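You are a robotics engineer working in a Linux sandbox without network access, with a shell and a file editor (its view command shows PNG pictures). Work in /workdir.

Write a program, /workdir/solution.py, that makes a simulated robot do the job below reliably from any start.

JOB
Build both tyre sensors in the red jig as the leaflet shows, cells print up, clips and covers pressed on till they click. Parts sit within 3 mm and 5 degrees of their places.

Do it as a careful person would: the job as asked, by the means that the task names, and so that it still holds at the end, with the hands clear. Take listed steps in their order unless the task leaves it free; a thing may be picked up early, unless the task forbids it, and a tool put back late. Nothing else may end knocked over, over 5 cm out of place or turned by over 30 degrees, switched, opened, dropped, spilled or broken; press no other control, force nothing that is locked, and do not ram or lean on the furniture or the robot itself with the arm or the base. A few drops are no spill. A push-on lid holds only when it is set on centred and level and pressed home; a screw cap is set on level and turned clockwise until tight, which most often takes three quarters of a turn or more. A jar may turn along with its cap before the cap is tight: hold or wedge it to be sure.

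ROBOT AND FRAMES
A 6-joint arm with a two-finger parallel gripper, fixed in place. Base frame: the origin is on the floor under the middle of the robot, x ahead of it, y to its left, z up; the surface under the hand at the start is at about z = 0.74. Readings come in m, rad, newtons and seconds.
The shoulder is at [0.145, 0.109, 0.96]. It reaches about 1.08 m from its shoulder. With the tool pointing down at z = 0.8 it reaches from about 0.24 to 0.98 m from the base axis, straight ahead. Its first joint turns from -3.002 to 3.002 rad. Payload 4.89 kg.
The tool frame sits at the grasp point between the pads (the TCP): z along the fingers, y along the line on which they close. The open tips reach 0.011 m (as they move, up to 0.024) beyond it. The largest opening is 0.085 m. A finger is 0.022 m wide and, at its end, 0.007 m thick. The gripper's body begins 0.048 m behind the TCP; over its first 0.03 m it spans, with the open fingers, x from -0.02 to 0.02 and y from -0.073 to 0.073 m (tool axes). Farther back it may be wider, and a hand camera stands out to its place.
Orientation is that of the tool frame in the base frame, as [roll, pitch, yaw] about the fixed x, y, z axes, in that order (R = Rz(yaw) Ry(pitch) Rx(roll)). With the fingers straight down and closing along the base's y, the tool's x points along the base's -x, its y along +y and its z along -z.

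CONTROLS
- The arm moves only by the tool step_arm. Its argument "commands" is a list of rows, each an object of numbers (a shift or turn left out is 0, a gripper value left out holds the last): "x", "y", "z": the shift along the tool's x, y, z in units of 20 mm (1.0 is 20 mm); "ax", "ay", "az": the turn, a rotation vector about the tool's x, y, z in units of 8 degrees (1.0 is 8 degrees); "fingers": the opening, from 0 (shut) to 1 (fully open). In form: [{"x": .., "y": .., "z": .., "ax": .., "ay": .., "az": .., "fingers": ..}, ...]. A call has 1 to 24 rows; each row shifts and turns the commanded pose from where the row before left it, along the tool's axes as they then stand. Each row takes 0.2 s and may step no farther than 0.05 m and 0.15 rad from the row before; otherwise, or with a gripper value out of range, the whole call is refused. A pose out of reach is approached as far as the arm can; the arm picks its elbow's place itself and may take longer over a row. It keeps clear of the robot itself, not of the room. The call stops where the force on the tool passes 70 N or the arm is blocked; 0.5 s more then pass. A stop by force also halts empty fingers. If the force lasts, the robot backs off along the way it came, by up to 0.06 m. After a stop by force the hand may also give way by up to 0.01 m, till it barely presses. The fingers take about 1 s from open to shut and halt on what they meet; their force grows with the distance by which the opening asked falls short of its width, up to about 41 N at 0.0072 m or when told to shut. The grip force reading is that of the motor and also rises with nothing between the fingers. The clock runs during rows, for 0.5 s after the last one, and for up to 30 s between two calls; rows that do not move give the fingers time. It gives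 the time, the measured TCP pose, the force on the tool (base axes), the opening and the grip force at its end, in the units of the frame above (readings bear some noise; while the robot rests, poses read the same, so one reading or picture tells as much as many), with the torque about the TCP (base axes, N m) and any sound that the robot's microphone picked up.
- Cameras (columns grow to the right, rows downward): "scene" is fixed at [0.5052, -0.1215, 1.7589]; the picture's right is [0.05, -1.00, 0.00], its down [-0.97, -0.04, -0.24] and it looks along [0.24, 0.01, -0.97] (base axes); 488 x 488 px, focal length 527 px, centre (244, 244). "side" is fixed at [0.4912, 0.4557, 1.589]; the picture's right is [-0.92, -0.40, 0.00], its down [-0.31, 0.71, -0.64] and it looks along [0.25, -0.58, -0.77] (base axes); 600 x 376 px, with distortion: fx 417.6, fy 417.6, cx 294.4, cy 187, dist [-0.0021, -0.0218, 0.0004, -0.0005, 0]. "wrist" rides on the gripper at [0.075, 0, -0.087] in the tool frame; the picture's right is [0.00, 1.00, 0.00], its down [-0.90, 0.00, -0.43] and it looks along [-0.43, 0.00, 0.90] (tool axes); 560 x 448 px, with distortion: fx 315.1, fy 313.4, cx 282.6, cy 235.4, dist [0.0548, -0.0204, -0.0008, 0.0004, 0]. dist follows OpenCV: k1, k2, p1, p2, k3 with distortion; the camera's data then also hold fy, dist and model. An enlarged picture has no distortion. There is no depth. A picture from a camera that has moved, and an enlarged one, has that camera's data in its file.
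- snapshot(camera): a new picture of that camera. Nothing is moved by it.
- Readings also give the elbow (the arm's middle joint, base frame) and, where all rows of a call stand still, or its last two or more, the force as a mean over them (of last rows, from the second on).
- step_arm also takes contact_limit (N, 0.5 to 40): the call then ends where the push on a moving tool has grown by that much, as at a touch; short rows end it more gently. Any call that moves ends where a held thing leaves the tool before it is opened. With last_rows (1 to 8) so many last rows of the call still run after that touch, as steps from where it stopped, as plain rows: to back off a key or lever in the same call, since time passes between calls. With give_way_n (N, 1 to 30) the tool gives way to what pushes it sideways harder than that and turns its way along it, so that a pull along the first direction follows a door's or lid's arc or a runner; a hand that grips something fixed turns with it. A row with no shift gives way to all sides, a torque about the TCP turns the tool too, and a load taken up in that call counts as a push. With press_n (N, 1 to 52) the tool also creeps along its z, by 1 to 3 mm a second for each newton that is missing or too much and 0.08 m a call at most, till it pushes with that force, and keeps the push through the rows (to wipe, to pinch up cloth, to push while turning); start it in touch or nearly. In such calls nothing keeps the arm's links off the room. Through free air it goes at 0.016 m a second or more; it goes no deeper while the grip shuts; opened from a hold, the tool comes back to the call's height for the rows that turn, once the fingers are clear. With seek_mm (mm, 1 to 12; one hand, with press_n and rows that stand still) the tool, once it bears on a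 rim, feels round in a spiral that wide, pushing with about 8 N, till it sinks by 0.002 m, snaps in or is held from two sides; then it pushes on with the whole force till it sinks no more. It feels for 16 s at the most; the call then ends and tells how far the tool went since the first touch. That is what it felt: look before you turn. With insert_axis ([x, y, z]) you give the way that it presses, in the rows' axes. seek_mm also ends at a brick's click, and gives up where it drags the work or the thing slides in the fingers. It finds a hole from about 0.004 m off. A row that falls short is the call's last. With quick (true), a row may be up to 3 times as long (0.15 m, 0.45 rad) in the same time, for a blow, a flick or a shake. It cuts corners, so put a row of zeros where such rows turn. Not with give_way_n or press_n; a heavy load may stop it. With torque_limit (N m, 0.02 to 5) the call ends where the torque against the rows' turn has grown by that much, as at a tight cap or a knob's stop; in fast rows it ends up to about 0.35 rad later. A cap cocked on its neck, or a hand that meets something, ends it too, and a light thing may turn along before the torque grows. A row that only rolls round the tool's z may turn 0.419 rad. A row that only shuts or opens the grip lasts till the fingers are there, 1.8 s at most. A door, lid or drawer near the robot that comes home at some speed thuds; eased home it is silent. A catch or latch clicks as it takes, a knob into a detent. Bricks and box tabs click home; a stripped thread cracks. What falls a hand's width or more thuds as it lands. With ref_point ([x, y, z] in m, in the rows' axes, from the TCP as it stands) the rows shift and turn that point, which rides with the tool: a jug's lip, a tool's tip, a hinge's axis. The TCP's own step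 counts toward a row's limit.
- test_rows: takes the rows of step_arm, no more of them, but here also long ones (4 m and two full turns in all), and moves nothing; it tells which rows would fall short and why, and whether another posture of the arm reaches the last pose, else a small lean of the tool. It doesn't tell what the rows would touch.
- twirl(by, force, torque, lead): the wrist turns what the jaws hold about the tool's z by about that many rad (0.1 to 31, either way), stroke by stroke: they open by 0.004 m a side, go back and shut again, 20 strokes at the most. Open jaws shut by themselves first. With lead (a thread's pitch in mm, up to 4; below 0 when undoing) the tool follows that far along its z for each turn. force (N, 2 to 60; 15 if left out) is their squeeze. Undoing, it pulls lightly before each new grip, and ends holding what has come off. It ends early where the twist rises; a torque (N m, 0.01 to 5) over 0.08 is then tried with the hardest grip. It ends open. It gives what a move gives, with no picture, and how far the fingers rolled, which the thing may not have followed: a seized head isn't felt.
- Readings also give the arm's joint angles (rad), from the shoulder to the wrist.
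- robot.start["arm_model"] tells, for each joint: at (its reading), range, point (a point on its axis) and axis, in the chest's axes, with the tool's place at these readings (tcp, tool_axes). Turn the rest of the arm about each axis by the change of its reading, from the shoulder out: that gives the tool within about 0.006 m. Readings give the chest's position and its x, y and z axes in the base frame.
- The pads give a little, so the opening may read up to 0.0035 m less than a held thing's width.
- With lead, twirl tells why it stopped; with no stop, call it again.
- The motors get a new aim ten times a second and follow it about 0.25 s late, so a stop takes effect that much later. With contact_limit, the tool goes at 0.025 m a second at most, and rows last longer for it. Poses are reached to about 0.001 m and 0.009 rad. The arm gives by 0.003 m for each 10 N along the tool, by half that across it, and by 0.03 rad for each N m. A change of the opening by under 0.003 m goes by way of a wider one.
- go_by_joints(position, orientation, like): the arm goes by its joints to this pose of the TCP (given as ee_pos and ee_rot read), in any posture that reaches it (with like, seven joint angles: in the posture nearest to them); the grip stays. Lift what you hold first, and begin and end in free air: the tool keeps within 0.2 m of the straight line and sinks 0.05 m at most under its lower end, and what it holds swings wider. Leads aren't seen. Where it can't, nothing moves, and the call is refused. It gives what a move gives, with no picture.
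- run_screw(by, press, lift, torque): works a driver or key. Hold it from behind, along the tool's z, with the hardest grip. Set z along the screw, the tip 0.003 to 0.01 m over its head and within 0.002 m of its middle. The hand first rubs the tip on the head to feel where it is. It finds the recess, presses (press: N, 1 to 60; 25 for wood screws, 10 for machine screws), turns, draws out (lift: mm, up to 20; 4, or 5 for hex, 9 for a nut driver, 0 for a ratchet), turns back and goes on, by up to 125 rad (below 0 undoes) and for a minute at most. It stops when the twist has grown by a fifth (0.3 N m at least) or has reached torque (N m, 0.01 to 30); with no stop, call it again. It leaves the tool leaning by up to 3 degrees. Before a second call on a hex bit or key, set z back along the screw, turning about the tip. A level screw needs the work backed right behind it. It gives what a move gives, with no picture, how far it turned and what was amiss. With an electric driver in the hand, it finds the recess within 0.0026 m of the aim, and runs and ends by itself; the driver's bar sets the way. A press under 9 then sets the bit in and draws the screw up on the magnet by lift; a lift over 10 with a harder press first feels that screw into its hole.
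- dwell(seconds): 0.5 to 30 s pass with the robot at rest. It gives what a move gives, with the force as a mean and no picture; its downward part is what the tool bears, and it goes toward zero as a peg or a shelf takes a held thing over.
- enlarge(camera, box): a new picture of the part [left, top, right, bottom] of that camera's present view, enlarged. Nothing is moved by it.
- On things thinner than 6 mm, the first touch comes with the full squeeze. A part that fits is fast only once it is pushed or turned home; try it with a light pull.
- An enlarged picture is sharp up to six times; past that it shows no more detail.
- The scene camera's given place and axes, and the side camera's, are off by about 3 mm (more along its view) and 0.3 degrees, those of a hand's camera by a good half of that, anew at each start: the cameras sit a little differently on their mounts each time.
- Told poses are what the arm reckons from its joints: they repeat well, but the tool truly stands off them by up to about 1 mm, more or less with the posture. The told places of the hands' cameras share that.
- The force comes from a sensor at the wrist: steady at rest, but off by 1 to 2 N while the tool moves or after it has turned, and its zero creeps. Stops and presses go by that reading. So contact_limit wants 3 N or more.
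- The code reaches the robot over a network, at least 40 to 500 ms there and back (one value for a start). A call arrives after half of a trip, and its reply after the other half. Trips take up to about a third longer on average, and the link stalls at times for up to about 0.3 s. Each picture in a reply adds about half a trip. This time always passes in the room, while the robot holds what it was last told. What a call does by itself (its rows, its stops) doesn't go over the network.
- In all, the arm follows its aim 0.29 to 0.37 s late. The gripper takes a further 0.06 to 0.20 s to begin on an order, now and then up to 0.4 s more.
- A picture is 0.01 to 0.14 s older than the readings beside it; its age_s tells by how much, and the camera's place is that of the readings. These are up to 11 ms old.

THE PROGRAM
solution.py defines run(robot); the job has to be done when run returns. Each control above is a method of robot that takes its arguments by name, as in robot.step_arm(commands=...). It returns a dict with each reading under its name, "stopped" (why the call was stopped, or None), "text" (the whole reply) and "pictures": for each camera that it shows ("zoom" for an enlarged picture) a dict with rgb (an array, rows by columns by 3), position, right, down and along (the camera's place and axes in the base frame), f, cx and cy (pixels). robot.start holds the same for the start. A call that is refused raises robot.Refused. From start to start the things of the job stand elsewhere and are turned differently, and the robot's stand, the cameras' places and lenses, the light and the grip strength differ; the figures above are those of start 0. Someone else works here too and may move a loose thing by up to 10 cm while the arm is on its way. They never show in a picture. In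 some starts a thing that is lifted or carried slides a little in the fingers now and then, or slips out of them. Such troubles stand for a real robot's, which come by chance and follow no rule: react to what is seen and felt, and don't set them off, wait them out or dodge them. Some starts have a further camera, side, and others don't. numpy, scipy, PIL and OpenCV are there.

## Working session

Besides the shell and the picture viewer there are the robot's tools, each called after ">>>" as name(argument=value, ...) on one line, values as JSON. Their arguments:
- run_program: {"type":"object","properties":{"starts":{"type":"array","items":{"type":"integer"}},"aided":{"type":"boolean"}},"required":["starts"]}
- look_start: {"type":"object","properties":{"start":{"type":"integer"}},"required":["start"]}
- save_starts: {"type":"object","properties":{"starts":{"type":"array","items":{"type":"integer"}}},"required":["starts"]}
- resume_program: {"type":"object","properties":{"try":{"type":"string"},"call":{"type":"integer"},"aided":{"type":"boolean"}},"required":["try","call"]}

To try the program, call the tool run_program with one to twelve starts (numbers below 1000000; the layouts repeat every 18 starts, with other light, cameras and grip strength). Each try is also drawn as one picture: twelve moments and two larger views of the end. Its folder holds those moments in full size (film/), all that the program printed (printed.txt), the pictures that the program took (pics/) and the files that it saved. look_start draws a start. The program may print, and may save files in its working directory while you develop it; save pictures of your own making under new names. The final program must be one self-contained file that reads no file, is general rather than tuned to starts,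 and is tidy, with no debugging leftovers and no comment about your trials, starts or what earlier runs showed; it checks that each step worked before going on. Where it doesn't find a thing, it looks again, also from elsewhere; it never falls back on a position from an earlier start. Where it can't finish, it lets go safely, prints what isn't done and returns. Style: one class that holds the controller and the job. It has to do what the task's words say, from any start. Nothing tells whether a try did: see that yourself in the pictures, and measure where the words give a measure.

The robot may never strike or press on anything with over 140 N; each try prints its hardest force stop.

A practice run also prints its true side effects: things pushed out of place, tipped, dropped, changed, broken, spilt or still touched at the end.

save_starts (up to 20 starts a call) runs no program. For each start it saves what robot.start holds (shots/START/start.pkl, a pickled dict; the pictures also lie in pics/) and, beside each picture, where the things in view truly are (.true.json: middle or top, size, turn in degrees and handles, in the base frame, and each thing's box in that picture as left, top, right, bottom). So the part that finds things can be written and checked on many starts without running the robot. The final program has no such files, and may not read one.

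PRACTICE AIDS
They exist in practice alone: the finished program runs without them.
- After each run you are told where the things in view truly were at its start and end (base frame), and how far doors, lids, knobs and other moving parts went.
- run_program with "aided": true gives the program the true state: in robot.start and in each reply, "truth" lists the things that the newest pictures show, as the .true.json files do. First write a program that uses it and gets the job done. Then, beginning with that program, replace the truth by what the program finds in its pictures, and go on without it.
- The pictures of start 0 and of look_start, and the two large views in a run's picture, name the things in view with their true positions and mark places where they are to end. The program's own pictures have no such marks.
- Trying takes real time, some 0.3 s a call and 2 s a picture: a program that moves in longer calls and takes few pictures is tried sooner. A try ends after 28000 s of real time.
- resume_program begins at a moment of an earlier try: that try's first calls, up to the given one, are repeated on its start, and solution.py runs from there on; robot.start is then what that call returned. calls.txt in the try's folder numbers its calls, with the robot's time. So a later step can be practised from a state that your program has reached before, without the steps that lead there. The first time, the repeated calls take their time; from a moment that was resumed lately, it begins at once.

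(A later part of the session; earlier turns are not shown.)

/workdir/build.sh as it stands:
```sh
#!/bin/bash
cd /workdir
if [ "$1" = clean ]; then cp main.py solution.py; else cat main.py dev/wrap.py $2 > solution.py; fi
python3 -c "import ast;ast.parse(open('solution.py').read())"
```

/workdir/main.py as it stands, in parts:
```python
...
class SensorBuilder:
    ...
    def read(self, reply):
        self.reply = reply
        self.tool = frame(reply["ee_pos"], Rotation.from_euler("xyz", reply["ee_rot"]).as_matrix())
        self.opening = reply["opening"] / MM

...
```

```bash
cd /workdir && sed -n 420,830p main.py
```

```text
        self.read(self.robot.step_arm(commands=rows, **options))
        stopped = bool(self.reply["stopped"])
        if stopped:
            self.aim = self.tool.copy()
        if self.held and self.opening < self.held.width - 4.5:
            thing = self.held.thing
            thing.pose, self.held = self.tool @ self.held.pose, None
            self.things.remove(thing)
            raise Trouble(f"the {thing.name} left the fingers")
        return stopped

    def follow(self, poses, step=40 * MM, rest=0, **options):
        """Moves through tool poses in straight lines; tells whether the arm was stopped on the way."""
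        rows, last = [], self.aim
        for pose in poses:
            way, rotvec = difference(last, pose)
            count = int(max(1, np.ceil(np.linalg.norm(way) / step - 1e-6), np.ceil(np.linalg.norm(rotvec) / 0.14)))
            for index in range(count):
                stride = Rotation.from_rotvec(rotvec * index / count).inv().apply(way / count)
                values = np.r_[stride / 0.02, rotvec / count / (8 * DEG)]
                rows.append(dict(zip(("x", "y", "z", "ax", "ay", "az"), map(float, values))))
            last = pose
        rows += [{"z": 0.0}] * rest
        self.aim = last
        return any(self.send(rows[first:first + 24], **options) for first in range(0, len(rows), 24))

    def go(self, *poses, step=40 * MM):
        """Moves in free air. The last short row makes the arm settle exactly."""
        *before, goal = poses
        way = goal[:3, 3] - (before[-1] if before else self.aim)[:3, 3]
        last_row = unit(way) if np.linalg.norm(way) > 4 * MM else np.array([0, 0, -1.0])
        if self.follow([*before, frame(-3 * MM * last_row) @ goal, goal], step, rest=1):
            raise Trouble(f"the arm was stopped: {self.reply['stopped']}")

    def touch(self, goal, force=5.0):
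        """Moves gently towards a pose; tells whether it met something."""
        return self.follow([goal], step=4 * MM, contact_limit=force)

    def set_fingers(self, opening):
        opening = float(np.clip(opening, 0, FULL_OPENING))
        if opening != self.fingers:
            self.fingers = opening
            self.send([{"fingers": opening / FULL_OPENING}, {"z": 0.0}])

    def moving_shapes(self):
        """The hand and what it holds, in the tool frame."""
        shapes = [(hand(round(self.held.width if self.held else self.fingers, 1)), EYE)]
        if self.held:
            shapes.append((KINDS[self.held.thing.name].shape, self.held.pose))
        return shapes

    def raised(self, pose):
        """The pose, lifted until hand and part pass over everything that lies on the bench."""
        lowest = min(apply(pose @ place, form.corners)[:, 2].min() for form, place in self.moving_shapes())
        return frame([0, 0, max(0.0, self.bench + self.TRAVEL_HEIGHT - lowest)]) @ pose

    def room(self, form, pose, things, enough=5 * MM):
        """The room between a shape and some things."""
        for thing in things:
            enough = gap(form, pose, KINDS[thing.name].shape, thing.pose, enough)
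            if enough < 0:
                break
        return enough

    def route(self, start, goal):
        """Poses from start to goal that are in reach, keep the wrist in its range and clear the leaflet."""
        ends, _ = self.solve([start, goal])
        tall = self.named("leaflet")
        a, b = start[:3, 3], goal[:3, 3]
        inward = unit(np.r_[(self.arm.points[0] - (a + b) / 2)[:2], 0])
        spin = np.linalg.norm(difference(start, goal)[1]) if abs(ends[1, 5] - ends[0, 5]) < 2 else abs(ends[1, 5] - ends[0, 5])
        for detour in (0, 0.05, 0.1, 0.16, 0.24):
            count = int(max((np.linalg.norm(b - a) + 2 * detour) / 0.035, spin / 0.125)) + 1
            share = np.arange(1, count + 1)[:, None] / count
            poses = self.forward(ends[0] + share * (ends[1] - ends[0]))[0]
            poses[:, :3, 3] = a + share * (b - a) + detour * np.sin(np.pi * share) * inward
            poses = [self.raised(pose) for pose in poses[:-1]] + [goal]
            clear = all(self.room(form, pose @ place, tall, 0.02) > 0.008
                        for pose in poses[:-1] for form, place in self.moving_shapes())
            if clear and self.solve(poses, margin=0.15)[1].all():
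                return poses
        raise Trouble("no free way")

    def rise(self):
        high = self.raised(self.aim)
        if high[2, 3] > self.aim[2, 3] + MM:
            self.follow([shift(z=5) @ self.aim, high] if high[2, 3] > self.aim[2, 3] + 8 * MM else [high], step=15 * MM)

    def travel(self, goal):
        """Goes up, and over to the travelling height above a pose."""
        self.rise()
        self.go(*self.route(self.aim, self.raised(goal)))

    # ------------------------------------------------------------ pictures

    def view_of(self, camera, picture):
        axes = np.array([picture["right"], picture["down"], picture["along"]], float).T
        told = frame(picture["position"], Rotation.from_matrix(axes).as_matrix())
        rgb = np.asarray(picture["rgb"])
        return Record(camera=camera, rgb=rgb, told=told, pose=told @ self.corrections[camera], f=float(picture["f"]),
                      centre=np.array([picture["cx"], picture["cy"]], float), size=np.array(rgb.shape[1::-1]),
                      soft=cv2.GaussianBlur(np.sqrt(rgb.astype(np.float32) / 255), (0, 0), 0.9), edges=None, screens=[])

    @staticmethod
    def project(view, points):
        local = apply(inv(view.pose), points)
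        return view.centre + view.f * local[..., :2] / np.maximum(local[..., 2:], 1e-3)

    @staticmethod
    def on_level(view, pixels, z):
        """Where the rays through some pixels meet a level plane."""
        pixels = np.asarray(pixels, float)
        rays = np.concatenate([(pixels - view.centre) / view.f, np.ones_like(pixels[..., :1])], -1) @ view.pose[:3, :3].T
        return view.pose[:3, 3] + rays * (z - view.pose[2, 3]) / np.minimum(rays[..., 2:], -0.05)

    def camera_now(self, camera):
        """The whole view of a camera, placed as it now stands."""
        whole = self.cameras[camera]
        whole.pose = (self.tool @ self.mount if camera == "wrist" else whole.told) @ self.corrections[camera]
        return whole

    def look(self, camera, points=None, margin=0.0):
        """An enlarged picture of some points with a margin round them, or of the whole view."""
        whole = self.camera_now(camera)
        middle, half = whole.size / 2, whole.size / 2
        if points is not None:
            pixels = self.project(whole, points)
            extra = margin * whole.f / np.linalg.norm(np.mean(points, 0) - whole.pose[:3, 3])
            low, high = pixels.min(0) - extra, pixels.max(0) + extra
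            half = whole.size / 2 * np.clip(((high - low) / whole.size).max(), 1 / 6, 1)
            middle = np.clip((low + high) / 2, half, whole.size - half)
        corners = [int(round(value)) for value in np.r_[middle - half, middle + half]]
        view = self.view_of(camera, self.robot.enlarge(camera=camera, box=corners)["pictures"]["zoom"])
        if camera == "wrist":
            self.tool = view.told @ inv(self.mount)
        view.screens = moved(hand(round(self.opening + 0.5 * bool(self.held))).solids[3:], self.tool)
        return view

    def screens(self, view, subject, *ignored):
        """The solids that may hide a point from a view."""
        solids = list(view.screens)
        for thing in self.things:
            form = KINDS[thing.name].shape
            pose = self.tool @ self.held.pose if self.held and thing is self.held.thing else thing.pose
            near = np.linalg.norm(apply(pose, form.middle) - subject) < form.radius + 0.07
            if near and thing.name in PARTS and not any(thing is other for other in ignored):
                solids += moved(form.screens, pose)
        return solids

    # ------------------------------------------------------------ fitting shapes to pictures

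    def seen_edges(self, view, form, pose, screens, most=None):
        """The edge points of a shape that a view should show, their pixels and the normals there."""
        eye = apply(inv(pose), view.pose[:3, 3])
        rays = unit(eye - form.points)
        left, right = (rays * form.left).sum(1), (rays * form.right).sum(1)
        sharp = (form.left * form.right).sum(1) < 0.9
        index = np.flatnonzero((np.maximum(left, right) > 0.02) & (sharp | (left * right < 0)))
        if most and len(index) > most:
            index = index[np.linspace(0, len(index) - 1, most).astype(int)]
        index = index[~hidden(form.points[index], eye, form.screens, -0.05 * MM)]
        points = apply(pose, form.points[index])
        pixels = self.project(view, points)
        shown = ((pixels > 4) & (pixels < view.size - 5)).all(1) & ~hidden(points, view.pose[:3, 3], screens, 0.4 * MM)
        along = unit(self.project(view, points + 0.1 * MM * form.tangents[index] @ pose[:3, :3].T) - pixels)
        return points[shown], pixels[shown], (along[:, ::-1] * [-1, 1])[shown]

    @staticmethod
    def edge_maps(view):
        """The thin edges of a picture, by strength, sorted into eight directions."""
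        if view.edges is None:
            soft = cv2.GaussianBlur(view.soft, (0, 0), 0.8)
            dx, dy = (cv2.Sobel(soft, cv2.CV_32F, *order) / 8 for order in ((1, 0), (0, 1)))
            xx, yy, xy = (dx * dx).sum(2), (dy * dy).sum(2), (dx * dy).sum(2)
            strength = np.sqrt((xx + yy + np.hypot(xx - yy, 2 * xy)) / 2)
            angle = np.arctan2(2 * xy, xx - yy) / 2
            v, u = np.indices(strength.shape, np.float32)
            ahead, behind = (cv2.remap(strength, u + way * np.cos(angle), v + way * np.sin(angle), cv2.INTER_LINEAR)
                             for way in (1.0, -1.0))
            view.grain = max(float(np.percentile(strength, 40)), 1e-3)
            thin = (strength >= np.maximum(ahead, behind)) * np.clip((strength / view.grain - 2) / 4, 0, 1)
            view.edges = [(thin * np.clip(1 + (np.cos(2 * angle - k * np.pi / 4) - 0.9) / 0.25, 0, 1)).astype(np.float32)
                          for k in range(8)]
        return view.edges

    def search(self, view, form, starts, offsets, tolerance, screens, keep=4):
        """Tries each start pose at each offset; gives the best poses whose edges lie on those of the picture."""
        reach = tolerance * view.f / np.linalg.norm(starts[0][:3, 3] - view.pose[:3, 3])
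        spread = cv2.getStructuringElement(cv2.MORPH_ELLIPSE, (2 * max(1, round(reach * 0.8)) + 1,) * 2)
        maps = np.array([cv2.GaussianBlur(cv2.dilate(edges, spread), (0, 0), max(0.7, reach * 0.5))
                         for edges in self.edge_maps(view)])
        results = []
        for start in starts:
            points, _, normals = self.seen_edges(view, form, start, screens, most=220)
            if len(points) < 15:
                continue
            direction = np.round(np.arctan2(normals[:, 1], normals[:, 0]) / (np.pi / 8)).astype(int) % 8
            pixels = np.clip(self.project(view, points + offsets[:, None]) + 0.5, 0, view.size - 1).astype(int)
            scores = maps[direction, pixels[..., 1], pixels[..., 0]].mean(1)
            results.append((scores.max(), frame(offsets[scores.argmax()]) @ start))
        best = []
        for _, pose in sorted(results, key=lambda result: -result[0]):
            if all(np.abs(apply(pose, form.points[::20]) - apply(other, form.points[::20])).max() > 4 * tolerance
                   for other in best):
                best.append(pose)
                if len(best) == keep:
                    break
        return best

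    def measure_edges(self, view, form, pose, screens, reach):
        """For each edge point: how far off the picture's edge is (m), how clear it is, and which way."""
        points, pixels, normals = self.seen_edges(view, form, pose, screens)
        if len(points) < 10:
            raise Trouble("out of sight")
        self.edge_maps(view)
        local = apply(inv(view.pose), points)
        pixel = local[:, 2] / view.f
        width = max(reach / np.median(pixel), 2.5)
        steps = span(np.ceil(width) + 1.5, 0.5)
        profile = 0
        for aside in span(3, 1.5):
            spots = (pixels + aside * normals[:, ::-1] * [-1, 1])[:, None] + steps[:, None] * normals[:, None]
            profile = profile + cv2.remap(view.soft, spots.astype(np.float32), None, cv2.INTER_LINEAR,
                                          borderMode=cv2.BORDER_REPLICATE) / 5
        slope = np.linalg.norm(profile[:, 2:] - profile[:, :-2], axis=2)
        before, here, after = slope[:, :-2], slope[:, 1:-1], slope[:, 2:]
        clarity = np.clip((here / view.grain - 2) / 4, 0, 1) * ((here > after) & (here >= before))
        best = (clarity * here ** 0.3 * np.exp(-0.5 * (steps[2:-2] / width) ** 2 * 2)).argmax(1)
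        before, here, after, clarity = (values[np.arange(len(best)), best] for values in (before, here, after, clarity))
        offset = steps[2:-2][best] + np.clip(0.25 * (before - after) / np.minimum(before - 2 * here + after, -1e-9), -0.5, 0.5)
        across = np.c_[normals, -(normals * local[:, :2]).sum(1) / local[:, 2]] @ view.pose[:3, :3].T
        return Record(points=points, offset=offset * pixel, clarity=clarity, across=across, pixel=np.median(pixel))

    @staticmethod
    def weigh(edges, reach):
        noise = max(0.25 * MM, 2 * edges.pixel)
        return edges.clarity / (1 + (edges.offset / max(0.4 * reach, edges.pixel)) ** 2) / noise ** 2

    def refine(self, view, form, pose, slack, screens, axes=EYE, prior=None):
        """Fits a pose to the edges of a picture; gives it with the share of its edges that were found.

        slack: how far it may be off the prior pose along and about the given axes (mm, degrees).
        """
        prior = pose if prior is None else prior
        stiffness = 1 / (np.array(slack) * np.repeat([MM, DEG], 3)) ** 2
        rotation = axes[:3, :3]
        for reach in np.array([1.0, 0.7, 0.5, 0.35, 0.25, 0.2, 0.2]) * MM:
            centre = apply(pose, form.middle)
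            edges = self.measure_edges(view, form, pose, screens, reach)
            slopes = np.c_[edges.across @ rotation, np.cross(edges.points - centre, edges.across) @ rotation]
            strayed = np.r_[(centre - apply(prior, form.middle)) @ rotation,
                            Rotation.from_matrix(pose[:3, :3] @ prior[:3, :3].T).as_rotvec() @ rotation]
            weighted = slopes.T * self.weigh(edges, reach)
            step = np.linalg.solve(weighted @ slopes + np.diag(stiffness), weighted @ edges.offset - stiffness * strayed)
            pose = frame(rotation @ step[:3]) @ about(centre, rotation @ step[3:]) @ pose
        close = np.abs(edges.offset) < max(0.25 * MM, edges.pixel)
        return Record(pose=pose, quality=float(np.mean(np.minimum(1, 2 * edges.clarity) * close)))

    def fit_near(self, view, form, pose, reach, spin, slack, screens):
        """Fits a thing that stands within `reach` mm and `spin` degrees of a pose."""
        for step in (1.5, 0.5) if reach > 4 else (0.5,):
            centre = apply(pose, form.middle)
            angle = step * MM / np.linalg.norm(form.points - form.middle, axis=1).max() / DEG
            starts = [about(centre, [0, 0, value * DEG]) @ pose for value in span(spin, angle)]
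            offsets = grid(span(reach, step), span(reach, step))
            pose = (self.search(view, form, starts, offsets, 0.7 * step * MM, screens, keep=1) or [pose])[0]
            reach, spin = 1.5 * step, min(spin, 1.5 * angle)
        return self.refine(view, form, pose, slack, screens)

    def support(self, point):
        """The height on which a thing at this place would rest."""
        height = self.bench
        for thing in self.named("jig", "stand"):
            form = KINDS[thing.name].shape
            local = apply(inv(thing.pose), point)
            column = np.c_[np.tile(local[:2], (41, 1)), np.linspace(0, 20, 41) * MM]
            for planes in form.solids:
                inside = (column @ planes[:, :3].T <= planes[:, 3] + 1e-6).all(1)
                height = max(height, self.bench + column[inside, 2].max(initial=0))
        return height

    def identify(self, view, name, point, reach, ignored=None):
        """Finds how a thing lies, given its place within `reach` mm."""
        what = KINDS[name]
        form = what.shape
        screens = self.screens(view, point, ignored)
        height = self.support(point) if name in PARTS else self.bench
        step = float(np.clip(form.radius / MM / 16, 1.0, 3.0))
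        angle = step * 1.3 * MM / form.radius / DEG
        offsets = grid(span(reach, step), span(reach, step))
        slack = (5, 5, 0.5, 0.5, 0.5, 5)
        fits = []
        for rest in what.rests:
            round_one = len(getattr(what, "twins", ())) > 1 and rest[2, 2] > 0.9
            starts = [frame([*point[:2], height]) @ turn("z", heading) @ rest
                      for heading in ([0] if round_one else np.arange(0, 360, angle))]
            for pose in self.search(view, form, starts, offsets, 0.8 * step * MM, screens, keep=3):
                fits.append(self.fit_near(view, form, pose, min(4, 1.2 * step), 0 if round_one else angle, slack, screens))
                fits[-1].quality -= 0.03 * (rest is not what.rests[0])
        return max(fits, key=lambda fit: fit.quality, default=Record(pose=None, quality=0.0))

    def brightness(self, view, pose, xs, ys, z):
        """Grey values at a grid of points on a part."""
        pixels = self.project(view, apply(pose, grid(xs, ys, [z]))).astype(np.float32)
        return cv2.remap(view.soft, pixels[None], None, cv2.INTER_LINEAR)[0].mean(1) ** 2

    def read_print(self, view, name, pose):
        """Turns the pose of a cell or a cover so that it agrees with the print on it."""
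        if name not in ("cell", "cover") or pose[2, 2] ** 2 < 0.5:
            return pose
        middle = frame(KINDS[name].shape.middle)
        over, round_ = (middle @ turn(axis, 180) @ inv(middle) for axis in "xz")
        pose = pose if pose[2, 2] > 0 else pose @ over
        if name == "cell":
            face = self.brightness(view, pose, span(7.5, 0.25), span(7.5, 0.25), 5)
            return pose if np.mean(face < 0.72 * np.median(face)) > 0.02 else pose @ over
        upper, lower = (self.brightness(view, pose, span(24, 0.3), side * np.arange(0.5, 9, 0.3), 11) for side in (1, -1))
        if np.mean(np.r_[upper, lower] > 1.8 * np.median(np.r_[upper, lower])) < 0.04:
            return pose @ over
        return pose if upper.mean() > lower.mean() else pose @ round_

    # ------------------------------------------------------------ finding the things

    def named(self, *names):
        return [thing for thing in self.things if thing.name in names]

    def loose(self, name):
        return [thing for thing in self.named(name) if not thing.seated]

    @staticmethod
    def tone_masks(view):
        """Sorts the pixels by their colour against that of the bench mat, whatever the light."""
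        logs = np.log(cv2.GaussianBlur(view.rgb.astype(np.float32), (0, 0), 0.7) + 6)
        tones = np.dstack([logs[..., 0] - logs[..., 1], logs[..., 2] - logs[..., 1], logs[..., 1]])
        greenish = (tones[..., 0] < -0.08) & (tones[..., 1] < 0.08)
        usual = np.median(tones[greenish], 0) if greenish.mean() > 0.02 else np.float32([-0.22, -0.14, 4.75])
        mat = (greenish & (np.abs(tones - usual) < [0.15, 0.2, 0.6]).all(2)).astype(np.float32)[..., None]
        sums = cv2.resize(np.dstack([(tones - usual) * mat, mat]), None, fx=1 / 8, fy=1 / 8, interpolation=cv2.INTER_AREA)
        sums = cv2.GaussianBlur(sums, (0, 0), 4)
        tones -= usual + cv2.resize(sums[..., :3] / (sums[..., 3:] + 1e-3), tuple(map(int, view.size)))
        return {name: cv2.inRange(tones, low, high) for name, (low, high) in TONES.items()}

    def silhouette(self, view, points, grow=0.0):
        mask = np.zeros(view.rgb.shape[:2], np.uint8)
        hull = cv2.convexHull(np.clip(self.project(view, points), -5000, 5000).astype(np.int32))
        cv2.fillConvexPoly(mask, hull, 255)
        width = 2 * grow * view.f / np.linalg.norm(np.mean(points, 0) - view.pose[:3, 3])
        cv2.polylines(mask, [hull], True, 255, int(np.clip(width, 1, 500)))
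        return mask

    def arm_mask(self, view):
        """The pixels that the robot may cover."""
        mask = np.zeros(view.rgb.shape[:2], np.uint8)
        if view.camera == "wrist":
            v, u = np.indices(mask.shape)[:, ::4, ::4]
            points = self.on_level(view, np.c_[u.ravel(), v.ravel()], self.bench)
            covered = hidden(points, view.pose[:3, 3], view.screens, 3 * MM).reshape(u.shape)
            return cv2.resize(covered.astype(np.uint8) * 255, mask.shape[::-1], interpolation=cv2.INTER_NEAREST)
        joints = np.array(self.reply["joint angles"])[self.real_joints]
        places = self.forward(joints[None])[2][0]
        for pair in zip(places, places[1:]):
            mask |= self.silhouette(view, np.array(pair), 0.1)
        return mask | self.silhouette(view, apply(self.tool, hand(round(self.opening)).corners), 0.01)

    def blobs(self, view, mask, height, smallest, largest, join=3 * MM):
        """Outlines, on the plane at a height over the bench, of the patches of a mask with an area in bounds (mm²)."""
        pixel = np.linalg.norm(self.on_level(view, view.size / 2, self.bench) - view.pose[:3, 3]) / view.f
        mask = cv2.morphologyEx(mask, cv2.MORPH_CLOSE, np.ones((2 * max(1, round(join / pixel / 2)) + 1,) * 2, np.uint8))
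        found = []
        for contour in cv2.findContours(cv2.dilate(mask, np.ones((2, 2), np.uint8)), cv2.RETR_EXTERNAL, cv2.CHAIN_APPROX_NONE)[0]:
            points = self.on_level(view, contour[:, 0] - 0.5, self.bench + height)
            flat = (points[:, :2] / MM).astype(np.float32)
            area = cv2.contourArea(flat)
            if smallest < area < largest:
                middle, sides, _ = cv2.minAreaRect(flat)
                found.append(Record(points=points, area=area, sides=sorted(sides),
                                    middle=np.r_[np.array(middle) * MM, self.bench + height]))
        return sorted(found, key=lambda blob: -blob.area)

    def add(self, name, pose):
        self.things.append(Record(name=name, pose=pose, seated=False))
        return self.things[-1]

    def find_furniture(self, view, masks):
        """Finds the bench's outline, the jig, the parts stand and the leaflet, where they are not yet known."""
        mats = [blob.points[:, :2] for blob in self.blobs(view, masks["mat"], 0, 2e4, 1e7)]
        if mats:
            known = [] if self.bench_outline is None else [self.bench_outline]
            self.bench_outline = cv2.convexHull(np.concatenate(mats + known).astype(np.float32))[:, 0]
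        for name, length, width in (("jig", 240, 92), ("stand", 150, 84)):
            for blob in self.blobs(view, masks[KINDS[name].tone], 8 * MM, 0.4 * length * width, 1.5 * length * width, 8 * MM):
                if not self.named(name) and np.allclose(blob.sides, (width, length), atol=25) and self.on_bench(blob.middle):
                    fit = self.identify(self.look(view.camera, blob.points, 15 * MM), name, blob.middle, 15)
                    if fit.quality > 0.4:
                        self.add(name, fit.pose)
        self.jig = next(iter(self.named("jig")), None)
        if self.jig and not self.named("leaflet"):
            self.find_leaflet(view, masks)

    def find_leaflet(self, view, masks):
        """The leaflet's foot is the long straight edge of the white sheet that is next to the jig."""
        sheets = self.blobs(view, masks["white"] & ~self.arm_mask(view), 0, 2e4, 1e7, 12 * MM)
        jig = self.jig.pose[:3, 3]
        feet = []
        for sheet in sheets:
            corners = cv2.approxPolyDP(cv2.convexHull(sheet.points[:, :2].astype(np.float32)), 0.006, True)[:, 0]
            feet += [(np.linalg.norm((a + b) / 2 - jig[:2]), a, b) for a, b in zip(corners, np.roll(corners, -1, 0))
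                     if 0.38 < np.linalg.norm(b - a) < 0.46]
        if feet:
            distance, a, b = min(feet, key=lambda foot: foot[0])
            back = unit(b - a)[::-1] * [1, -1]
```

```bash
cd /workdir && sed -n 830,1230p main.py; cat dev/wrap.py
```

```text
            back = unit(b - a)[::-1] * [1, -1]
            back = back if back @ (a - jig[:2]) > 0 else -back
            if distance < 0.35:
                self.add("leaflet", frame([*(a + b) / 2, self.bench]) @ turn("z", np.arctan2(back[1], back[0]) / DEG))

    def on_bench(self, point, margin=0.0):
        return self.bench_outline is not None and cv2.pointPolygonTest(
            self.bench_outline, (float(point[0]), float(point[1])), True) > margin

    def find_parts(self, view, masks):
        """Forgets the parts that are no longer where they were, and adds those that are new."""
        covered = self.arm_mask(view)
        for thing in self.named("leaflet"):
            covered |= self.silhouette(view, apply(thing.pose, KINDS["leaflet"].shape.corners), 3 * MM)
        for thing in [thing for name in PARTS for thing in self.loose(name)]:
            place = self.silhouette(view, apply(thing.pose, KINDS[thing.name].shape.corners)) > 0
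            if place.sum() > 20 and not covered[place].any() and masks[KINDS[thing.name].tone][place].mean() < 8:
                self.things.remove(thing)
        for name, (height, smallest, largest) in BLOB_SIZES.items():
            for blob in self.blobs(view, masks[KINDS[name].tone] & ~covered, height * MM, smallest, largest):
                known = any(np.linalg.norm((apply(thing.pose, KINDS[thing.name].shape.middle) - blob.middle)[:2])
                            < 0.6 * KINDS[thing.name].shape.radius for thing in self.named(*PARTS))
                if len(self.named(name)) < 2 and not known and self.on_bench(blob.middle):
                    self.examine(view.camera, name, blob.middle)

    def examine(self, camera, name, point):
        """Takes a close picture of a place and adds the part of that name, if one lies there."""
        radius = KINDS[name].shape.radius
        reach = 6 + 0.35 * radius / MM
        view = self.look(camera, point[None], radius + reach * MM)
        point = self.on_level(view, self.project(view, point), self.support(point) + 5 * MM)
        fit = self.identify(view, name, point, reach)
        if fit.quality > self.GOOD_FIT - 0.1:
            self.add(name, self.read_print(view, name, fit.pose))

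    def survey(self, camera):
        view = self.look(camera)
        masks = self.tone_masks(view)
        self.find_furniture(view, masks)
        if self.jig:
            self.find_parts(view, masks)

    def lookouts(self):
        """Places for the hand from which it frees the fixed cameras' view, or overlooks the bench itself."""
        base = self.arm.points[0]
        for camera, reach, headings, height in (("fixed", 0.42, (-50, 45), 0.25), ("wrist", 0.66, (0, -28, 28), 0.2)):
            for heading in headings:
                facing = frame([base[0], base[1], self.bench + height]) @ turn("z", heading)
                yield camera, facing @ frame([reach, 0, 0]) @ DOWN

    def find(self, wanted):
        """Looks, from ever more places, until `wanted()` holds."""
        self.survey("scene")
        for camera, pose in self.lookouts():
            if wanted():
                return True
            self.set_fingers(FULL_OPENING)
            self.travel(pose)
            for name in self.fixed_cameras if camera == "fixed" else [camera]:
                if not wanted():
                    self.survey(name)
        return bool(wanted())

    # ------------------------------------------------------------ calibration

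    def calibrate(self):
        """Learns where the hand's camera truly sits: it views the jig from three sides, then the fingers touch it."""
        form = KINDS["jig"].shape
        nest = self.jig.pose @ NESTS[0]
        views, pose = [], self.jig.pose
        for heading in (90, 0, 180):
            above = frame(nest[:3, 3]) @ turn("z", heading - 90) @ shift(z=70) @ DOWN
            self.travel(above)
            views.append(self.look("wrist", apply(pose @ NESTS[0], ring(90, 50, 0)), 18 * MM))
            fit = self.fit_near(views[-1], form, pose, 12 if len(views) == 1 else 6, 2, (5, 5, 6, 0.5, 0.5, 2), views[-1].screens)
            if fit.quality < 0.4:
                raise Trouble("the jig is not where it seemed to be")
            views[-1].seen, pose = fit.pose, fit.pose
        mount = self.mount @ self.corrections["wrist"]
        pose, mount = self.reconcile(views, pose, mount)

        self.set_fingers(0)
        spot = frame((pose @ NESTS[0])[:3, 3]) @ turn("z", 90) @ DOWN @ shift(z=-tip(0))
        self.go(shift(z=9) @ spot)
        if not self.touch(shift(z=-8) @ spot, 4.0):
            raise Trouble("the fingers did not meet the jig")
        deeper = self.tool[2, 3] - spot[2, 3]
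        self.rise()
        self.corrections["wrist"] = inv(self.mount) @ frame([0, 0, -deeper]) @ mount
        self.settle_on(frame([0, 0, deeper]) @ pose)

    def reconcile(self, views, jig, mount):
        """The pose of the jig and the camera's mount that best explain where each view saw the jig."""
        points = apply(NESTS[0], ring(80, 40, 0))

        def nudge(values):
            return frame(values[:3] * MM, Rotation.from_rotvec(values[3:] * DEG).as_matrix())

        def misfit(values):
            errors = [values[2:5] / [6, 0.15, 0.15], values[6:] / [2, 2, 2, 0.2, 0.2, 0.2]]
            for view in views:
                camera = view.told @ inv(self.mount) @ mount @ nudge(values[6:])
                seen = apply(camera @ inv(view.pose) @ view.seen, points)
                errors.append((seen - apply(jig @ nudge(values[:6]), points)).ravel() / (0.2 * MM))
            return np.concatenate(errors)

        values = least_squares(misfit, np.zeros(12)).x
        return jig @ nudge(values[:6]), mount @ nudge(values[6:])

    def settle_on(self, jig):
        """Moves all that the fixed cameras saw, and their places, so that they agree with the measured jig."""
        def level(pose):
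            return frame(pose[:3, 3]) @ turn("z", np.arctan2(pose[1, 0], pose[0, 0]) / DEG)

        change = level(jig) @ inv(level(self.jig.pose))
        for thing in self.things:
            thing.pose = change @ thing.pose
        told = self.cameras["scene"].told
        self.corrections["scene"] = inv(told) @ change @ told @ self.corrections["scene"]
        self.jig.pose = level(jig)
        self.bench = jig[2, 3]

    # ------------------------------------------------------------ choosing a grip

    def fits_between(self, name, grip, pose, others, clearance, spare):
        """Whether the fingers can close on, or open from, a part at a pose without meeting anything else."""
        tool = pose @ grip.pose
        for opening in (grip.width + 0.6, min(FULL_OPENING, grip.width + spare)):
            form = hand(opening)
            if apply(tool, form.corners)[:, 2].min() < self.bench + 0.8 * MM:
                return False
            if gap(form, tool, KINDS[name].shape, pose, MM) < 0 or self.room(form, tool, others, clearance) < clearance:
                return False
        return self.room(form, tool, self.named("leaflet"), 0.01) > 0.008

    def posture_costs(self, tools):
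        """What speaks against each of some tool poses; infinite where the arm cannot work there."""
        lean = slant(-tools[:, 2, 2])
        costs = np.full(len(tools), np.inf)
        upright = np.flatnonzero(lean < self.MAX_LEAN)
        if len(upright):
            joints, reached = self.solve(tools[upright])
            reached &= self.solve(shift(z=50) @ tools[upright])[1]
            strain = 4 * np.maximum(0, 0.6 - joints[:, 2]) + 0.15 * np.abs(joints[:, 5]) + 3 * np.maximum(0, np.abs(joints[:, 5]) - 2.6)
            costs[upright] = np.where(reached, strain + (lean[upright] / 30) ** 2, np.inf)
        return costs

    def plan(self, thing, goals, seating):
        """The best grip that takes a part from where it lies to one of some poses, or None."""
        what = KINDS[thing.name]
        others = [other for other in self.things if other is not thing and other.name != "leaflet"]
        options = grips(thing.name)
        poses = np.array([grip.pose for grip in options])
        own = np.array([grip.cost for grip in options])
        if seating:
            own = own + slant(-(what.seat @ poses)[:, 2, 2]) / 8 - 0.5 * (poses[:, :3, 0] @ what.watch)
        picks = np.array([self.posture_costs(thing.pose @ twin @ poses) for twin in what.twins])
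        useful = np.isfinite(picks).any(0)
        puts = np.full((len(goals), len(options)), np.inf)
        for row, goal in zip(puts, goals):
            row[useful] = self.posture_costs(goal @ poses[useful])
        costs = own + picks[:, None] + puts
        order = [np.unravel_index(index, costs.shape) for index in np.argsort(costs, axis=None)[:np.isfinite(costs).sum()]]

        @lru_cache(maxsize=None)
        def can_put(goal, index):
            above = shift(z=what.drop if seating else 0) @ goals[goal]
            return self.fits_between(thing.name, options[index], above, others, 0.3 * MM, 5)

        @lru_cache(maxsize=None)
        def can_pick(twin, index, clearance, spare):
            return self.fits_between(thing.name, options[index], thing.pose @ what.twins[twin], others, clearance, spare)

        best = None
        for clearance, spare, penalty in ((2 * MM, 9, 0), (1.0 * MM, 5, 1.5), (0.3 * MM, 3, 4)):
            for twin, goal, index in order:
                cost = costs[twin, goal, index] + penalty
                if best and cost > best.cost:
                    break
                if can_put(goal, index) and can_pick(twin, index, clearance, spare):
                    best = Record(grip=options[index], twin=what.twins[twin], goal=goals[goal], spare=spare,
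                                  seating=seating, cost=cost)
        return best

    def free_spot(self, thing):
        """The nearest place on the bench with room all round and well within reach."""
        spots = self.arm.points[0] * [1, 1, 0] + grid(np.arange(400, 800, 20), span(500, 20), [self.bench / MM])
        radius = np.linalg.norm((spots - self.arm.points[0])[:, :2], axis=1)
        spots = np.array([spot for spot in spots[(radius > 0.5) & (radius < 0.76)] if self.on_bench(spot, 0.06)])
        edges = np.concatenate([apply(other.pose, KINDS[other.name].shape.points[::5])
                                for other in self.things if other is not thing])
        free = np.array([np.linalg.norm(edges[:, :2] - spot[:2], axis=1).min() for spot in spots])
        return spots[np.argmin(np.linalg.norm(spots - thing.pose[:3, 3], axis=1) + 10 * np.maximum(0, 0.1 - free))]

    def choose(self, thing, seat):
        """A plan that seats a part or, failing that, lays it down nearer or more upright."""
        plan = self.plan(thing, [seat], True)
        if plan:
            return plan
        spot = frame(self.free_spot(thing))
        for rest in sorted(KINDS[thing.name].rests, key=lambda rest: -rest[2, 2]):
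            plan = self.plan(thing, [spot @ turn("z", heading) @ rest for heading in range(0, 360, 60)], False)
            if plan:
                return plan
        raise Trouble(f"no way to grip the {thing.name}")

    # ------------------------------------------------------------ picking up

    def measure_lying(self, thing):
        """Measures a part with the hand's camera; forgets it if it is not there."""
        form = KINDS[thing.name].shape
        view = self.look("wrist", apply(thing.pose, form.corners), 10 * MM)
        centre = apply(thing.pose, form.middle)
        screens = self.screens(view, centre, thing)
        spin = 0 if len(KINDS[thing.name].twins) > 1 else 8
        fit = self.fit_near(view, form, thing.pose, 7, spin, (5, 5, 0.7, 1, 1, 5 if spin else 0.1), screens)
        if fit.quality < self.GOOD_FIT:
            fit = self.identify(view, thing.name, centre, 12, thing)
        if fit.quality < self.GOOD_FIT - 0.1:
            self.things.remove(thing)
            raise Trouble(f"the {thing.name} is not where it was")
        thing.pose = self.read_print(view, thing.name, fit.pose)

    def pick(self, thing, seat):
        """Grips a part and lifts it; gives the plan for it."""
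        plan = self.choose(thing, seat)
        for _ in range(4):
            self.rise()
            self.set_fingers(max(plan.grip.width + 9, 45))
            above = thing.pose @ plan.twin @ plan.grip.pose
            self.travel(above)
            self.measure_lying(thing)
            plan = self.choose(thing, seat)
            way, rotvec = difference(above, thing.pose @ plan.twin @ plan.grip.pose)
            if np.linalg.norm(rotvec) < 35 * DEG and np.linalg.norm(way) < 30 * MM:
                break
        thing.pose = thing.pose @ plan.twin
        grasp = thing.pose @ plan.grip.pose
        self.set_fingers(plan.grip.width + plan.spare)
        self.go(self.raised(grasp), shift(z=16) @ grasp, step=15 * MM)
        if self.touch(grasp) and self.tool[2, 3] > grasp[2, 3] + 1.2 * MM:
            raise Trouble(f"the fingers met something on the way to the {thing.name}")
        self.set_fingers(0)
        if not -4.5 < self.opening - plan.grip.width < 2.5:
            self.set_fingers(max(self.opening, plan.grip.width) + plan.spare)
            raise Trouble(f"the fingers missed the {thing.name}")
        pose = inv(self.tool) @ thing.pose
        pose[1, 3] = inv(plan.grip.pose)[1, 3]
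        self.held = Record(thing=thing, pose=pose, width=plan.grip.width)
        self.rise()
        return plan

    def measure_held(self, view):
        """Measures how the part now sits in the fingers."""
        name = self.held.thing.name
        form = KINDS[name].shape
        expected = self.tool @ self.held.pose
        pinch = apply(self.tool, [0, 0, (tip(self.held.width) - 2) * MM])
        slack = (3, 0.7, 1.0, 1, 8, 0.1 if len(KINDS[name].twins) > 1 else 2)
        best = None
        for reach, step, swing in ((1.5, 0.5, 4), (7, 1.0, 40)):
            angle = step * MM / form.radius / DEG
            starts = [about(pinch, self.tool[:3, 1] * value * DEG) @ expected for value in span(swing, angle)]
            offsets = grid(span(reach, step), span(0.6, 0.6), span(0.7 * reach, step)) @ self.tool[:3, :3].T
            for pose in self.search(view, form, starts, offsets, 0.7 * step * MM, view.screens, keep=3):
                fit = self.refine(view, form, pose, slack, view.screens, self.tool, expected if reach < 2 else None)
                best = fit if best is None or fit.quality > best.quality else best
            if best and best.quality > self.GOOD_FIT + 0.1:
                break
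            slack = (3, 0.7, 3, *slack[3:])
        if best is None or best.quality < self.GOOD_FIT - 0.15:
            raise Trouble(f"the {name} cannot be made out in the fingers")
        self.held.pose = inv(self.tool) @ best.pose

    # ------------------------------------------------------------ putting down

    def seat(self, name, nest):
        """Where a part belongs."""
        shell = self.built.get(("shell", nest)) if name != "shell" else None
        return (shell.pose if shell else self.jig.pose @ NESTS[nest]) @ KINDS[name].seat

    def measure_jig(self, view, nest):
        """Measures the jig, together with what it already holds, as the arm in this posture sees it."""
        members = [thing for thing in self.things if thing.seated]
        shell = self.built.get(("shell", nest))
        shown = [self.jig] + ([shell] if shell and ("cover", nest) not in self.built else [])
        form = combined([(KINDS[thing.name].shape, inv(self.jig.pose) @ thing.pose) for thing in shown])
        form.middle = NESTS[nest][:3, 3]
        screens = self.screens(view, apply(self.jig.pose, form.middle), *shown)
        fit = self.fit_near(view, form, self.jig.pose, 1.5, 0, (1, 1, 0.6, 0.05, 0.05, 0.2), screens)
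        if fit.quality > 0.35:
            change = fit.pose @ inv(self.jig.pose)
            for thing in [self.jig] + members:
                thing.pose = change @ thing.pose

    def line_up(self, name, nest):
        """Measures the held part and its seat in one picture; gives the tool pose that would seat it."""
        form = KINDS[name].shape
        seat = self.seat(name, nest)
        points = np.r_[apply(self.tool @ self.held.pose, form.corners), apply(seat, form.corners),
                       apply(seat, circle(44, 0))]
        view = self.look("wrist", points, 6 * MM)
        self.measure_held(view)
        self.measure_jig(view, nest)
        return self.seat(name, nest) @ inv(self.held.pose)

    def let_go(self):
        held, self.held = self.held, None
        held.thing.pose = self.tool @ held.pose
        self.set_fingers(held.width + 5)
        self.rise()

    def lay_down(self, plan):
        """Lays the held part on the bench, to be gripped anew."""
        thing = self.held.thing
        self.travel(plan.goal @ inv(self.held.pose))
        self.measure_held(self.look("wrist", apply(self.tool @ self.held.pose, KINDS[thing.name].shape.corners), 10 * MM))
        goal = plan.goal @ inv(self.held.pose)
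        self.go(self.raised(goal), shift(z=8) @ goal, step=15 * MM)
        self.touch(shift(z=-3) @ goal, 4.0)
        self.let_go()
        thing.pose = plan.goal

    def press(self, force):
        """Pushes straight down with a force; tells whether that made a click."""
        down = [float(value) for value in -self.tool[2, :3]]
        self.send([{"z": 0.0}] * 10, press_n=force, insert_axis=down)
        self.aim = self.tool.copy()
        return "click" in self.reply["text"]

    def insert(self, name, nest):
        """Brings the held part into its seat and lets go; tells whether it clicked."""
        what = KINDS[name]
        self.travel(self.seat(name, nest) @ inv(self.held.pose))
        goal = self.line_up(name, nest)
        self.go(self.raised(goal), shift(z=what.lead + 7) @ goal, step=15 * MM)
        goal = self.line_up(name, nest)
        self.go(shift(z=what.lead + 2) @ goal)
        self.touch(shift(z=-2) @ goal)
        clicked = bool(what.push) and self.press(what.push)
        self.let_go()
        return clicked

    def check(self, thing, nest):
        """Looks at a part that was let go in its seat; tells whether it sits there."""
        name = thing.name
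        form = KINDS[name].shape
        self.set_fingers(max(self.fingers, 60))
        shell = self.seat("shell", nest)
        view = self.look("wrist", apply(shell, KINDS["shell"].shape.corners if name == "shell" else ring(92, 50, 5)), 4 * MM)
        thing.pose = self.seat(name, nest)
        self.measure_jig(view, nest)
        seat = self.seat(name, nest)
        spin = 0 if len(KINDS[name].twins) > 1 else 4
        fit = self.fit_near(view, form, seat, 2.5, spin, (1, 1, 1, 2, 2, 3 if spin else 0.1), self.screens(view, seat[:3, 3], thing))
        thing.pose = fit.pose
        way, rotvec = difference(seat, fit.pose)
        return (fit.quality > self.GOOD_FIT - 0.1 and np.abs(way[:2]).max() < 1.8 * MM and abs(way[2]) < 0.9 * MM
                and np.linalg.norm(rotvec) < 3.5 * DEG)

    # ------------------------------------------------------------ the job

    def place(self, name, nest):
        """One try at a step of the leaflet; tells whether the part now sits in its place."""
        if not self.loose(name) and not self.find(lambda: self.loose(name)):
            raise Trouble(f"no {name} was found")
        seat = self.seat(name, nest)
        thing = min(self.loose(name), key=lambda other: np.linalg.norm(other.pose[:3, 3] - seat[:3, 3]))
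        plan = self.pick(thing, seat)
        if not plan.seating:
            self.lay_down(plan)
            return False
        self.insert(name, nest)
        if not self.check(thing, nest):
            raise Trouble(f"the {name} does not sit right")
        thing.seated = True
        self.built[name, nest] = thing
        return True

    def run(self):
        self.find(lambda: len(self.things) == 13)
        self.calibrate()
        for name, nest in STEPS:
            for _ in range(self.TRIES):
                try:
                    if self.place(name, nest):
                        break
                except Trouble as trouble:
                    print(f"{name} {nest + 1}: {trouble}")
                    return
        print("Both sensors are built.")


def run(robot):
    SensorBuilder(robot).run()


# ======================= development wrapper =======================
import time as _time, pickle as _pickle, traceback as _tb, os as _os
np.set_printoptions(precision=2, suppress=True, linewidth=200)
def _d(a, b):
    w, r = difference(a, b); return f"{w/MM}{r/DEG}"
def _p(T):
    return f"{(T[:3,3]/MM).round(1)}{Rotation.from_matrix(T[:3,:3]).as_euler('xyz',degrees=True).round(1)}"
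class Dev(SensorBuilder):
    def __init__(s, robot):
        s.logf = open('log.txt', 'w'); s.nv = 0; s.t0 = _time.time(); s.lastview = None; s.ncall = 0
        _os.makedirs('v', exist_ok=True)
        super().__init__(robot)
    def log(s, *a): print(f"[{s.reply['time']:.0f}s/{_time.time()-s.t0:.0f} c{s.ncall}]", *a, file=s.logf, flush=True)
    def send(s, rows, **o):
        aim = s.aim; s.ncall += 1
        try: return super().send(rows, **o)
        finally:
            r = s.reply
            extra = [l for l in r['text'].split('\n') if l.split(':')[0] not in ('time','ee_pos','ee_rot','ft_force','moment','opening','grip_force','joint angles','elbow','chest position','chest axes',"joints allow a turn about the tool's z of")]
            s.log('   mv', len(rows), {k:v for k,v in o.items() if k!='insert_axis'} or '', (s.tool[:3,3]/MM).round(1), 'err', (s.tool[:3,3]-aim[:3,3])/MM, round(np.linalg.norm(difference(aim,s.tool)[1])/DEG,2), 'F', r['ft_force'], 'op', round(s.opening,1), ' | '.join(e[:110] for e in extra))
    def look(s, camera, points=None, margin=0.0):
        s.flush(); s.ncall += 1
        v = super().look(camera, points, margin); s.nv += 1; v.id = s.nv; v.draw = []; s.lastview = v
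        v.state = _pickle.dumps(dict(things=s.things, held=s.held, jig=s.jig, built=s.built, tool=s.tool, bench=s.bench, opening=s.opening, fingers=s.fingers, reply={k:x for k,x in s.reply.items() if k not in('pictures','truth')}, bench_outline=s.bench_outline))
        return v
    def flush(s):
        v = s.lastview
        if v is None: return
        im = cv2.resize(v.rgb, None, fx=1.5, fy=1.5, interpolation=cv2.INTER_CUBIC)
        for i, (px, txt) in enumerate(v.draw):
            col = [(0,255,255),(255,255,0),(255,0,255),(255,255,255)][i % 4]
            for u in px: cv2.circle(im, tuple(int(k) for k in np.round(((u+.5)*1.5-.5)*8)), 6, col, -1, cv2.LINE_AA, 3)
            cv2.putText(im, f"{v.id} {txt}", (5, 22+22*i), 0, .7, col, 2)
        cv2.imwrite(f'v/{v.id:03d}.jpg', im[..., ::-1])
        _pickle.dump({k: x for k, x in vars(v).items() if k not in ('soft','edges','draw')}, open(f'v/{v.id:03d}.pkl','wb'))
        s.lastview = None
    def show(s, view, form, pose, txt, screens=None):
        if pose is not None and hasattr(view, 'draw'):
            view.draw.append((s.seen_edges(view, form, pose, view.screens if screens is None else screens)[1], txt))
    def refine(s, view, form, pose, slack, screens, *a, **k):
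        f = super().refine(view, form, pose, slack, screens, *a, **k); s.fits.append((f, form, screens, view)); return f
    fits = []
    def best(s, txt):
        if s.fits:
            f, form, screens, view = max(s.fits, key=lambda x: x[0].quality)
            s.show(view, form, f.pose, f'{txt} {f.quality:.2f}', screens); q = sorted((round(x[0].quality,2) for x in s.fits), reverse=True)[:4]; s.fits = []
            return f"v{getattr(view,'id',0)} q{q}"
    def identify(s, view, name, *a, **k):
        s.fits = []; f = super().identify(view, name, *a, **k)
        s.log('identify', name, view.camera, s.best(name), _p(f.pose) if f.pose is not None else None); return f
    def measure_lying(s, thing):
        b = thing.pose; s.fits = []
        try: super().measure_lying(thing)
        finally: s.log('lying', thing.name, s.best('lying'), _p(thing.pose), 'moved', _d(b, thing.pose))
    def measure_held(s, view):
        b = s.held.pose; s.fits = []
        try: super().measure_held(view)
        finally: s.log('held', s.held.thing.name, s.best('held'), 'moved', _d(b, s.held.pose))
    def measure_jig(s, view, nest):
        b = s.jig.pose@NESTS[nest]; s.fits = []; super().measure_jig(view, nest); s.log('jig', s.best('jig'), 'moved', _d(b, s.jig.pose@NESTS[nest]))
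    def reconcile(s, views, jig, mount):
        for f, form, screens, view in s.fits[-3:]: s.log('calib view', round(f.quality,2), _p(f.pose@NESTS[0]))
        s.best('jig'); r = super().reconcile(views, jig, mount); s.log('calib', _p(r[0]), _d(mount, r[1])); return r
    def settle_on(s, jig):
        s.log('settle', _p(jig), 'from', _p(s.jig.pose), 'cam', _d(EYE, s.corrections['wrist'])); super().settle_on(jig)
    def choose(s, thing, seat):
        t = _time.time(); p = super().choose(thing, seat)
        s.log('plan', thing.name, 'seating' if p.seating else 'REGRASP '+_p(p.goal), 'w', p.grip.width, 'tip', _p(p.grip.pose@shift(z=tip(p.grip.width))), 'spare', p.spare, f'cost {p.cost:.1f} t {_time.time()-t:.1f}'); return p
    def check(s, thing, nest):
        ok = super().check(thing, nest); s.log('CHECK', thing.name, nest, ok, s.best('check'), _d(s.seat(thing.name, nest), thing.pose)); return ok
    def add(s, name, pose):
        s.log('add', name, _p(pose)); return super().add(name, pose)
    def place(s, name, nest):
        s.log('=== PLACE', name, nest)
        try: return super().place(name, nest)
        except Trouble as e: s.log('TROUBLE', e); raise
    def touch(s, goal, *a, **k):
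        r = super().touch(goal, *a, **k); s.log('   touch', r, 'above target', (s.tool[:3,3]-goal[:3,3])/MM); return r
def run(robot):
    d = Dev(robot)
    try: d.run()
    except Exception: d.log(_tb.format_exc()); print(_tb.format_exc()[-600:])
    finally: d.flush()
```

```bash
cd /workdir && ./build.sh dev && echo ok
```

```text
ok
```

>>> run_program(starts=[0])

```text
start 0: the program ran to its end; ended at 22 s after 16 calls; force stops 0; side effects: none; picture: runs/008_start0/film.png
truly, at the start (base frame, m): sensor shell middle [0.688, -0.09, 0.752], turned 179.0 degrees; radio board middle [0.875, -0.357, 0.764], turned -101.0 degrees; button cell middle [0.883, -0.31, 0.762], turned -101.0 degrees; sensor shell middle [0.883, 0.229, 0.752], turned 26.0 degrees; radio board middle [0.916, -0.365, 0.764], turned -101.0 degrees; button cell middle [0.925, -0.317, 0.762], turned -101.0 degrees; contact clip middle [0.767, -0.2, 0.742], turned -89.0 degrees; snap cover middle [0.826, 0.108, 0.746], turned 137.0 degrees; contact clip middle [0.671, -0.26, 0.742], turned 154.0 degrees; snap cover middle [0.643, 0.052, 0.746], turned 118.0 degrees
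truly, at the end (base frame, m): sensor shell middle [0.688, -0.09, 0.752], turned 179.0 degrees; radio board middle [0.875, -0.357, 0.764], turned -101.0 degrees; button cell middle [0.883, -0.31, 0.762], turned -101.0 degrees; sensor shell middle [0.883, 0.229, 0.752], turned 26.0 degrees; radio board middle [0.916, -0.365, 0.764], turned -101.0 degrees; button cell middle [0.925, -0.317, 0.762], turned -101.0 degrees; contact clip middle [0.767, -0.2, 0.742], turned -89.0 degrees; snap cover middle [0.826, 0.108, 0.746], turned 137.0 degrees; contact clip middle [0.671, -0.26, 0.742], turned 154.0 degrees; snap cover middle [0.643, 0.052, 0.746], turned 118.0 degrees
solution.py", line 1307, in run
    try: d.run()
         ~~~~~^^
  File "solution.py", line 1210, in run
    self.find(lambda: len(self.things) == 13)
    ~~~~~~~~~^^^^^^^^^^^^^^^^^^^^^^^^^^^^^^^^
  File "solution.py", line 890, in find
    self.survey(name)
    ~~~~~~~~~~~^^^^^^
  File "solution.py", line 870, in survey
    self.find_parts(view, masks)
    ~~~~~~~~~~~~~~~^^^^^^^^^^^^^
  File "solution.py", line 847, in find_parts
    self.things.remove(thing)
    ~~~~~~~~~~~~~~~~~~^^^^^^^
ValueError: The truth value of an array with more than one element is ambiguous. Use a.any() or a.all()
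```

```bash
cd /workdir && python3 - <<'E'
s=open('main.py').read()
s=s.replace("self.things.remove(thing)","self.forget(thing)")
s=s.replace('''    def find_furniture(self''','''    def forget(self, thing):
        self.things = [other for other in self.things if other is not thing]

    def find_furniture(self''')
open('main.py','w').write(s)
E
./build.sh dev; cut -c1-220 runs/008_start0/log.txt | head -60; ls runs/008_start0/v
```

```text
[0s/3 c2] identify jig scene v2 q[0.72, 0.48, 0.46] [847.9 -96.7 739.7][ -0.8  -0.1 -89.9]
[0s/3 c2] add jig [847.9 -96.7 739.7][ -0.8  -0.1 -89.9]
[0s/6 c3] identify stand scene v3 q[0.65, 0.55, 0.39] [ 892.9 -359.8  739.3][  -0.7    0.7 -100.2]
[0s/6 c3] add stand [ 892.9 -359.8  739.3][  -0.7    0.7 -100.2]
[0s/6 c3] add leaflet [1007.3  -98.2  740. ][0. 0. 3.]
[0s/10 c4] identify clip scene v4 q[0.99, 0.59, 0.56, 0.52] [ 663.7 -252.6  743.8][  0.2 -25.7 153.6]
[0s/10 c4] add clip [ 663.7 -252.6  743.8][  0.2 -25.7 153.6]
[0s/15 c5] identify clip scene v5 q[0.86, 0.64, 0.57, 0.52] [ 765.4 -204.6  743.8][  0.1 -25.7 -88.9]
[0s/15 c5] add clip [ 765.4 -204.6  743.8][  0.1 -25.7 -88.9]
[0s/19 c6] identify cover scene v6 q[0.96, 0.96, 0.59, 0.58] [823.6 110.7 739.6][ -0.2  -0.1 136.8]
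[0s/19 c6] add cover [823.6 110.7 739.6][ -0.2  -0.1 136.8]
[0s/23 c7] identify cover scene v7 q[0.96, 0.96, 0.61, 0.61] [641.7  54.5 739.8][  0.1   0.1 -62.1]
[0s/23 c7] add cover [641.7  54.5 739.8][ -0.1  -0.1 117.9]
[0s/26 c8] identify shell scene v8 q[0.34, 0.34, 0.31] [1140.5 -588.1  740. ][ -0.2   0.3 -88.5]
[0s/28 c9] identify shell scene v9 q[0.78, 0.61, 0.58] [890.8 210.1 739.8][ 0.1  0.5 25.9]
[0s/28 c9] add shell [890.8 210.1 739.8][ 0.1  0.5 25.9]
[0s/30 c10] identify shell scene v10 q[0.87, 0.5, 0.4] [687.6 -62.7 739.8][ -0.3  -0.4 179.1]
[0s/30 c10] add shell [687.6 -62.7 739.8][ -0.3  -0.4 179.1]
[0s/32 c11] identify cell scene v11 q[0.74, 0.64, 0.61, 0.29] [ 486.3 -370.6  752.2][89.7 -0.  89.7]
[0s/32 c11] add cell [ 486.3 -370.6  752.2][89.7 -0.  89.7]
[0s/34 c12] identify cell scene v12 q[0.73, 0.51, 0.45, 0.4] [ 922.8 -312.7  759.9][ 0.1  0.2 -0.2]
[0s/34 c12] add cell [ 922.8 -312.7  759.9][ 0.1  0.2 -0.2]
[20s/36 c13]    mv 9  [ 329.9 -321.8  990.4] err [-0.07  0.05  0.4 ] 0.24 F [-0.8, 0.5, 1.2] op 85.1 
[20s/39 c15] identify cell scene v14 q[0.75, 0.53, 0.52, 0.43] [ 881.8 -305.1  759.9][0.1 0.1 0. ]
[20s/39 c15] add cell [ 881.8 -305.1  759.9][0.1 0.1 0. ]
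[20s/40 c16] Traceback (most recent call last):
  File "solution.py", line 1307, in run
    try: d.run()
         ~~~~~^^
  File "solution.py", line 1210, in run
    self.find(lambda: len(self.things) == 13)
    ~~~~~~~~~^^^^^^^^^^^^^^^^^^^^^^^^^^^^^^^^
  File "solution.py", line 890, in find
    self.survey(name)
    ~~~~~~~~~~~^^^^^^
  File "solution.py", line 870, in survey
    self.find_parts(view, masks)
    ~~~~~~~~~~~~~~~^^^^^^^^^^^^^
  File "solution.py", line 847, in find_parts
    self.things.remove(thing)
    ~~~~~~~~~~~~~~~~~~^^^^^^^
ValueError: The truth value of an array with more than one element is ambiguous. Use a.any() or a.all()

001.jpg
001.pkl
002.jpg
002.pkl
003.jpg
003.pkl
004.jpg
004.pkl
005.jpg
005.pkl
006.jpg
006.pkl
007.jpg
007.pkl
008.jpg
008.pkl
009.jpg
009.pkl
010.jpg
010.pkl
011.jpg
011.pkl
012.jpg
012.pkl
013.jpg
013.pkl
014.jpg
014.pkl
015.jpg
015.pkl
```

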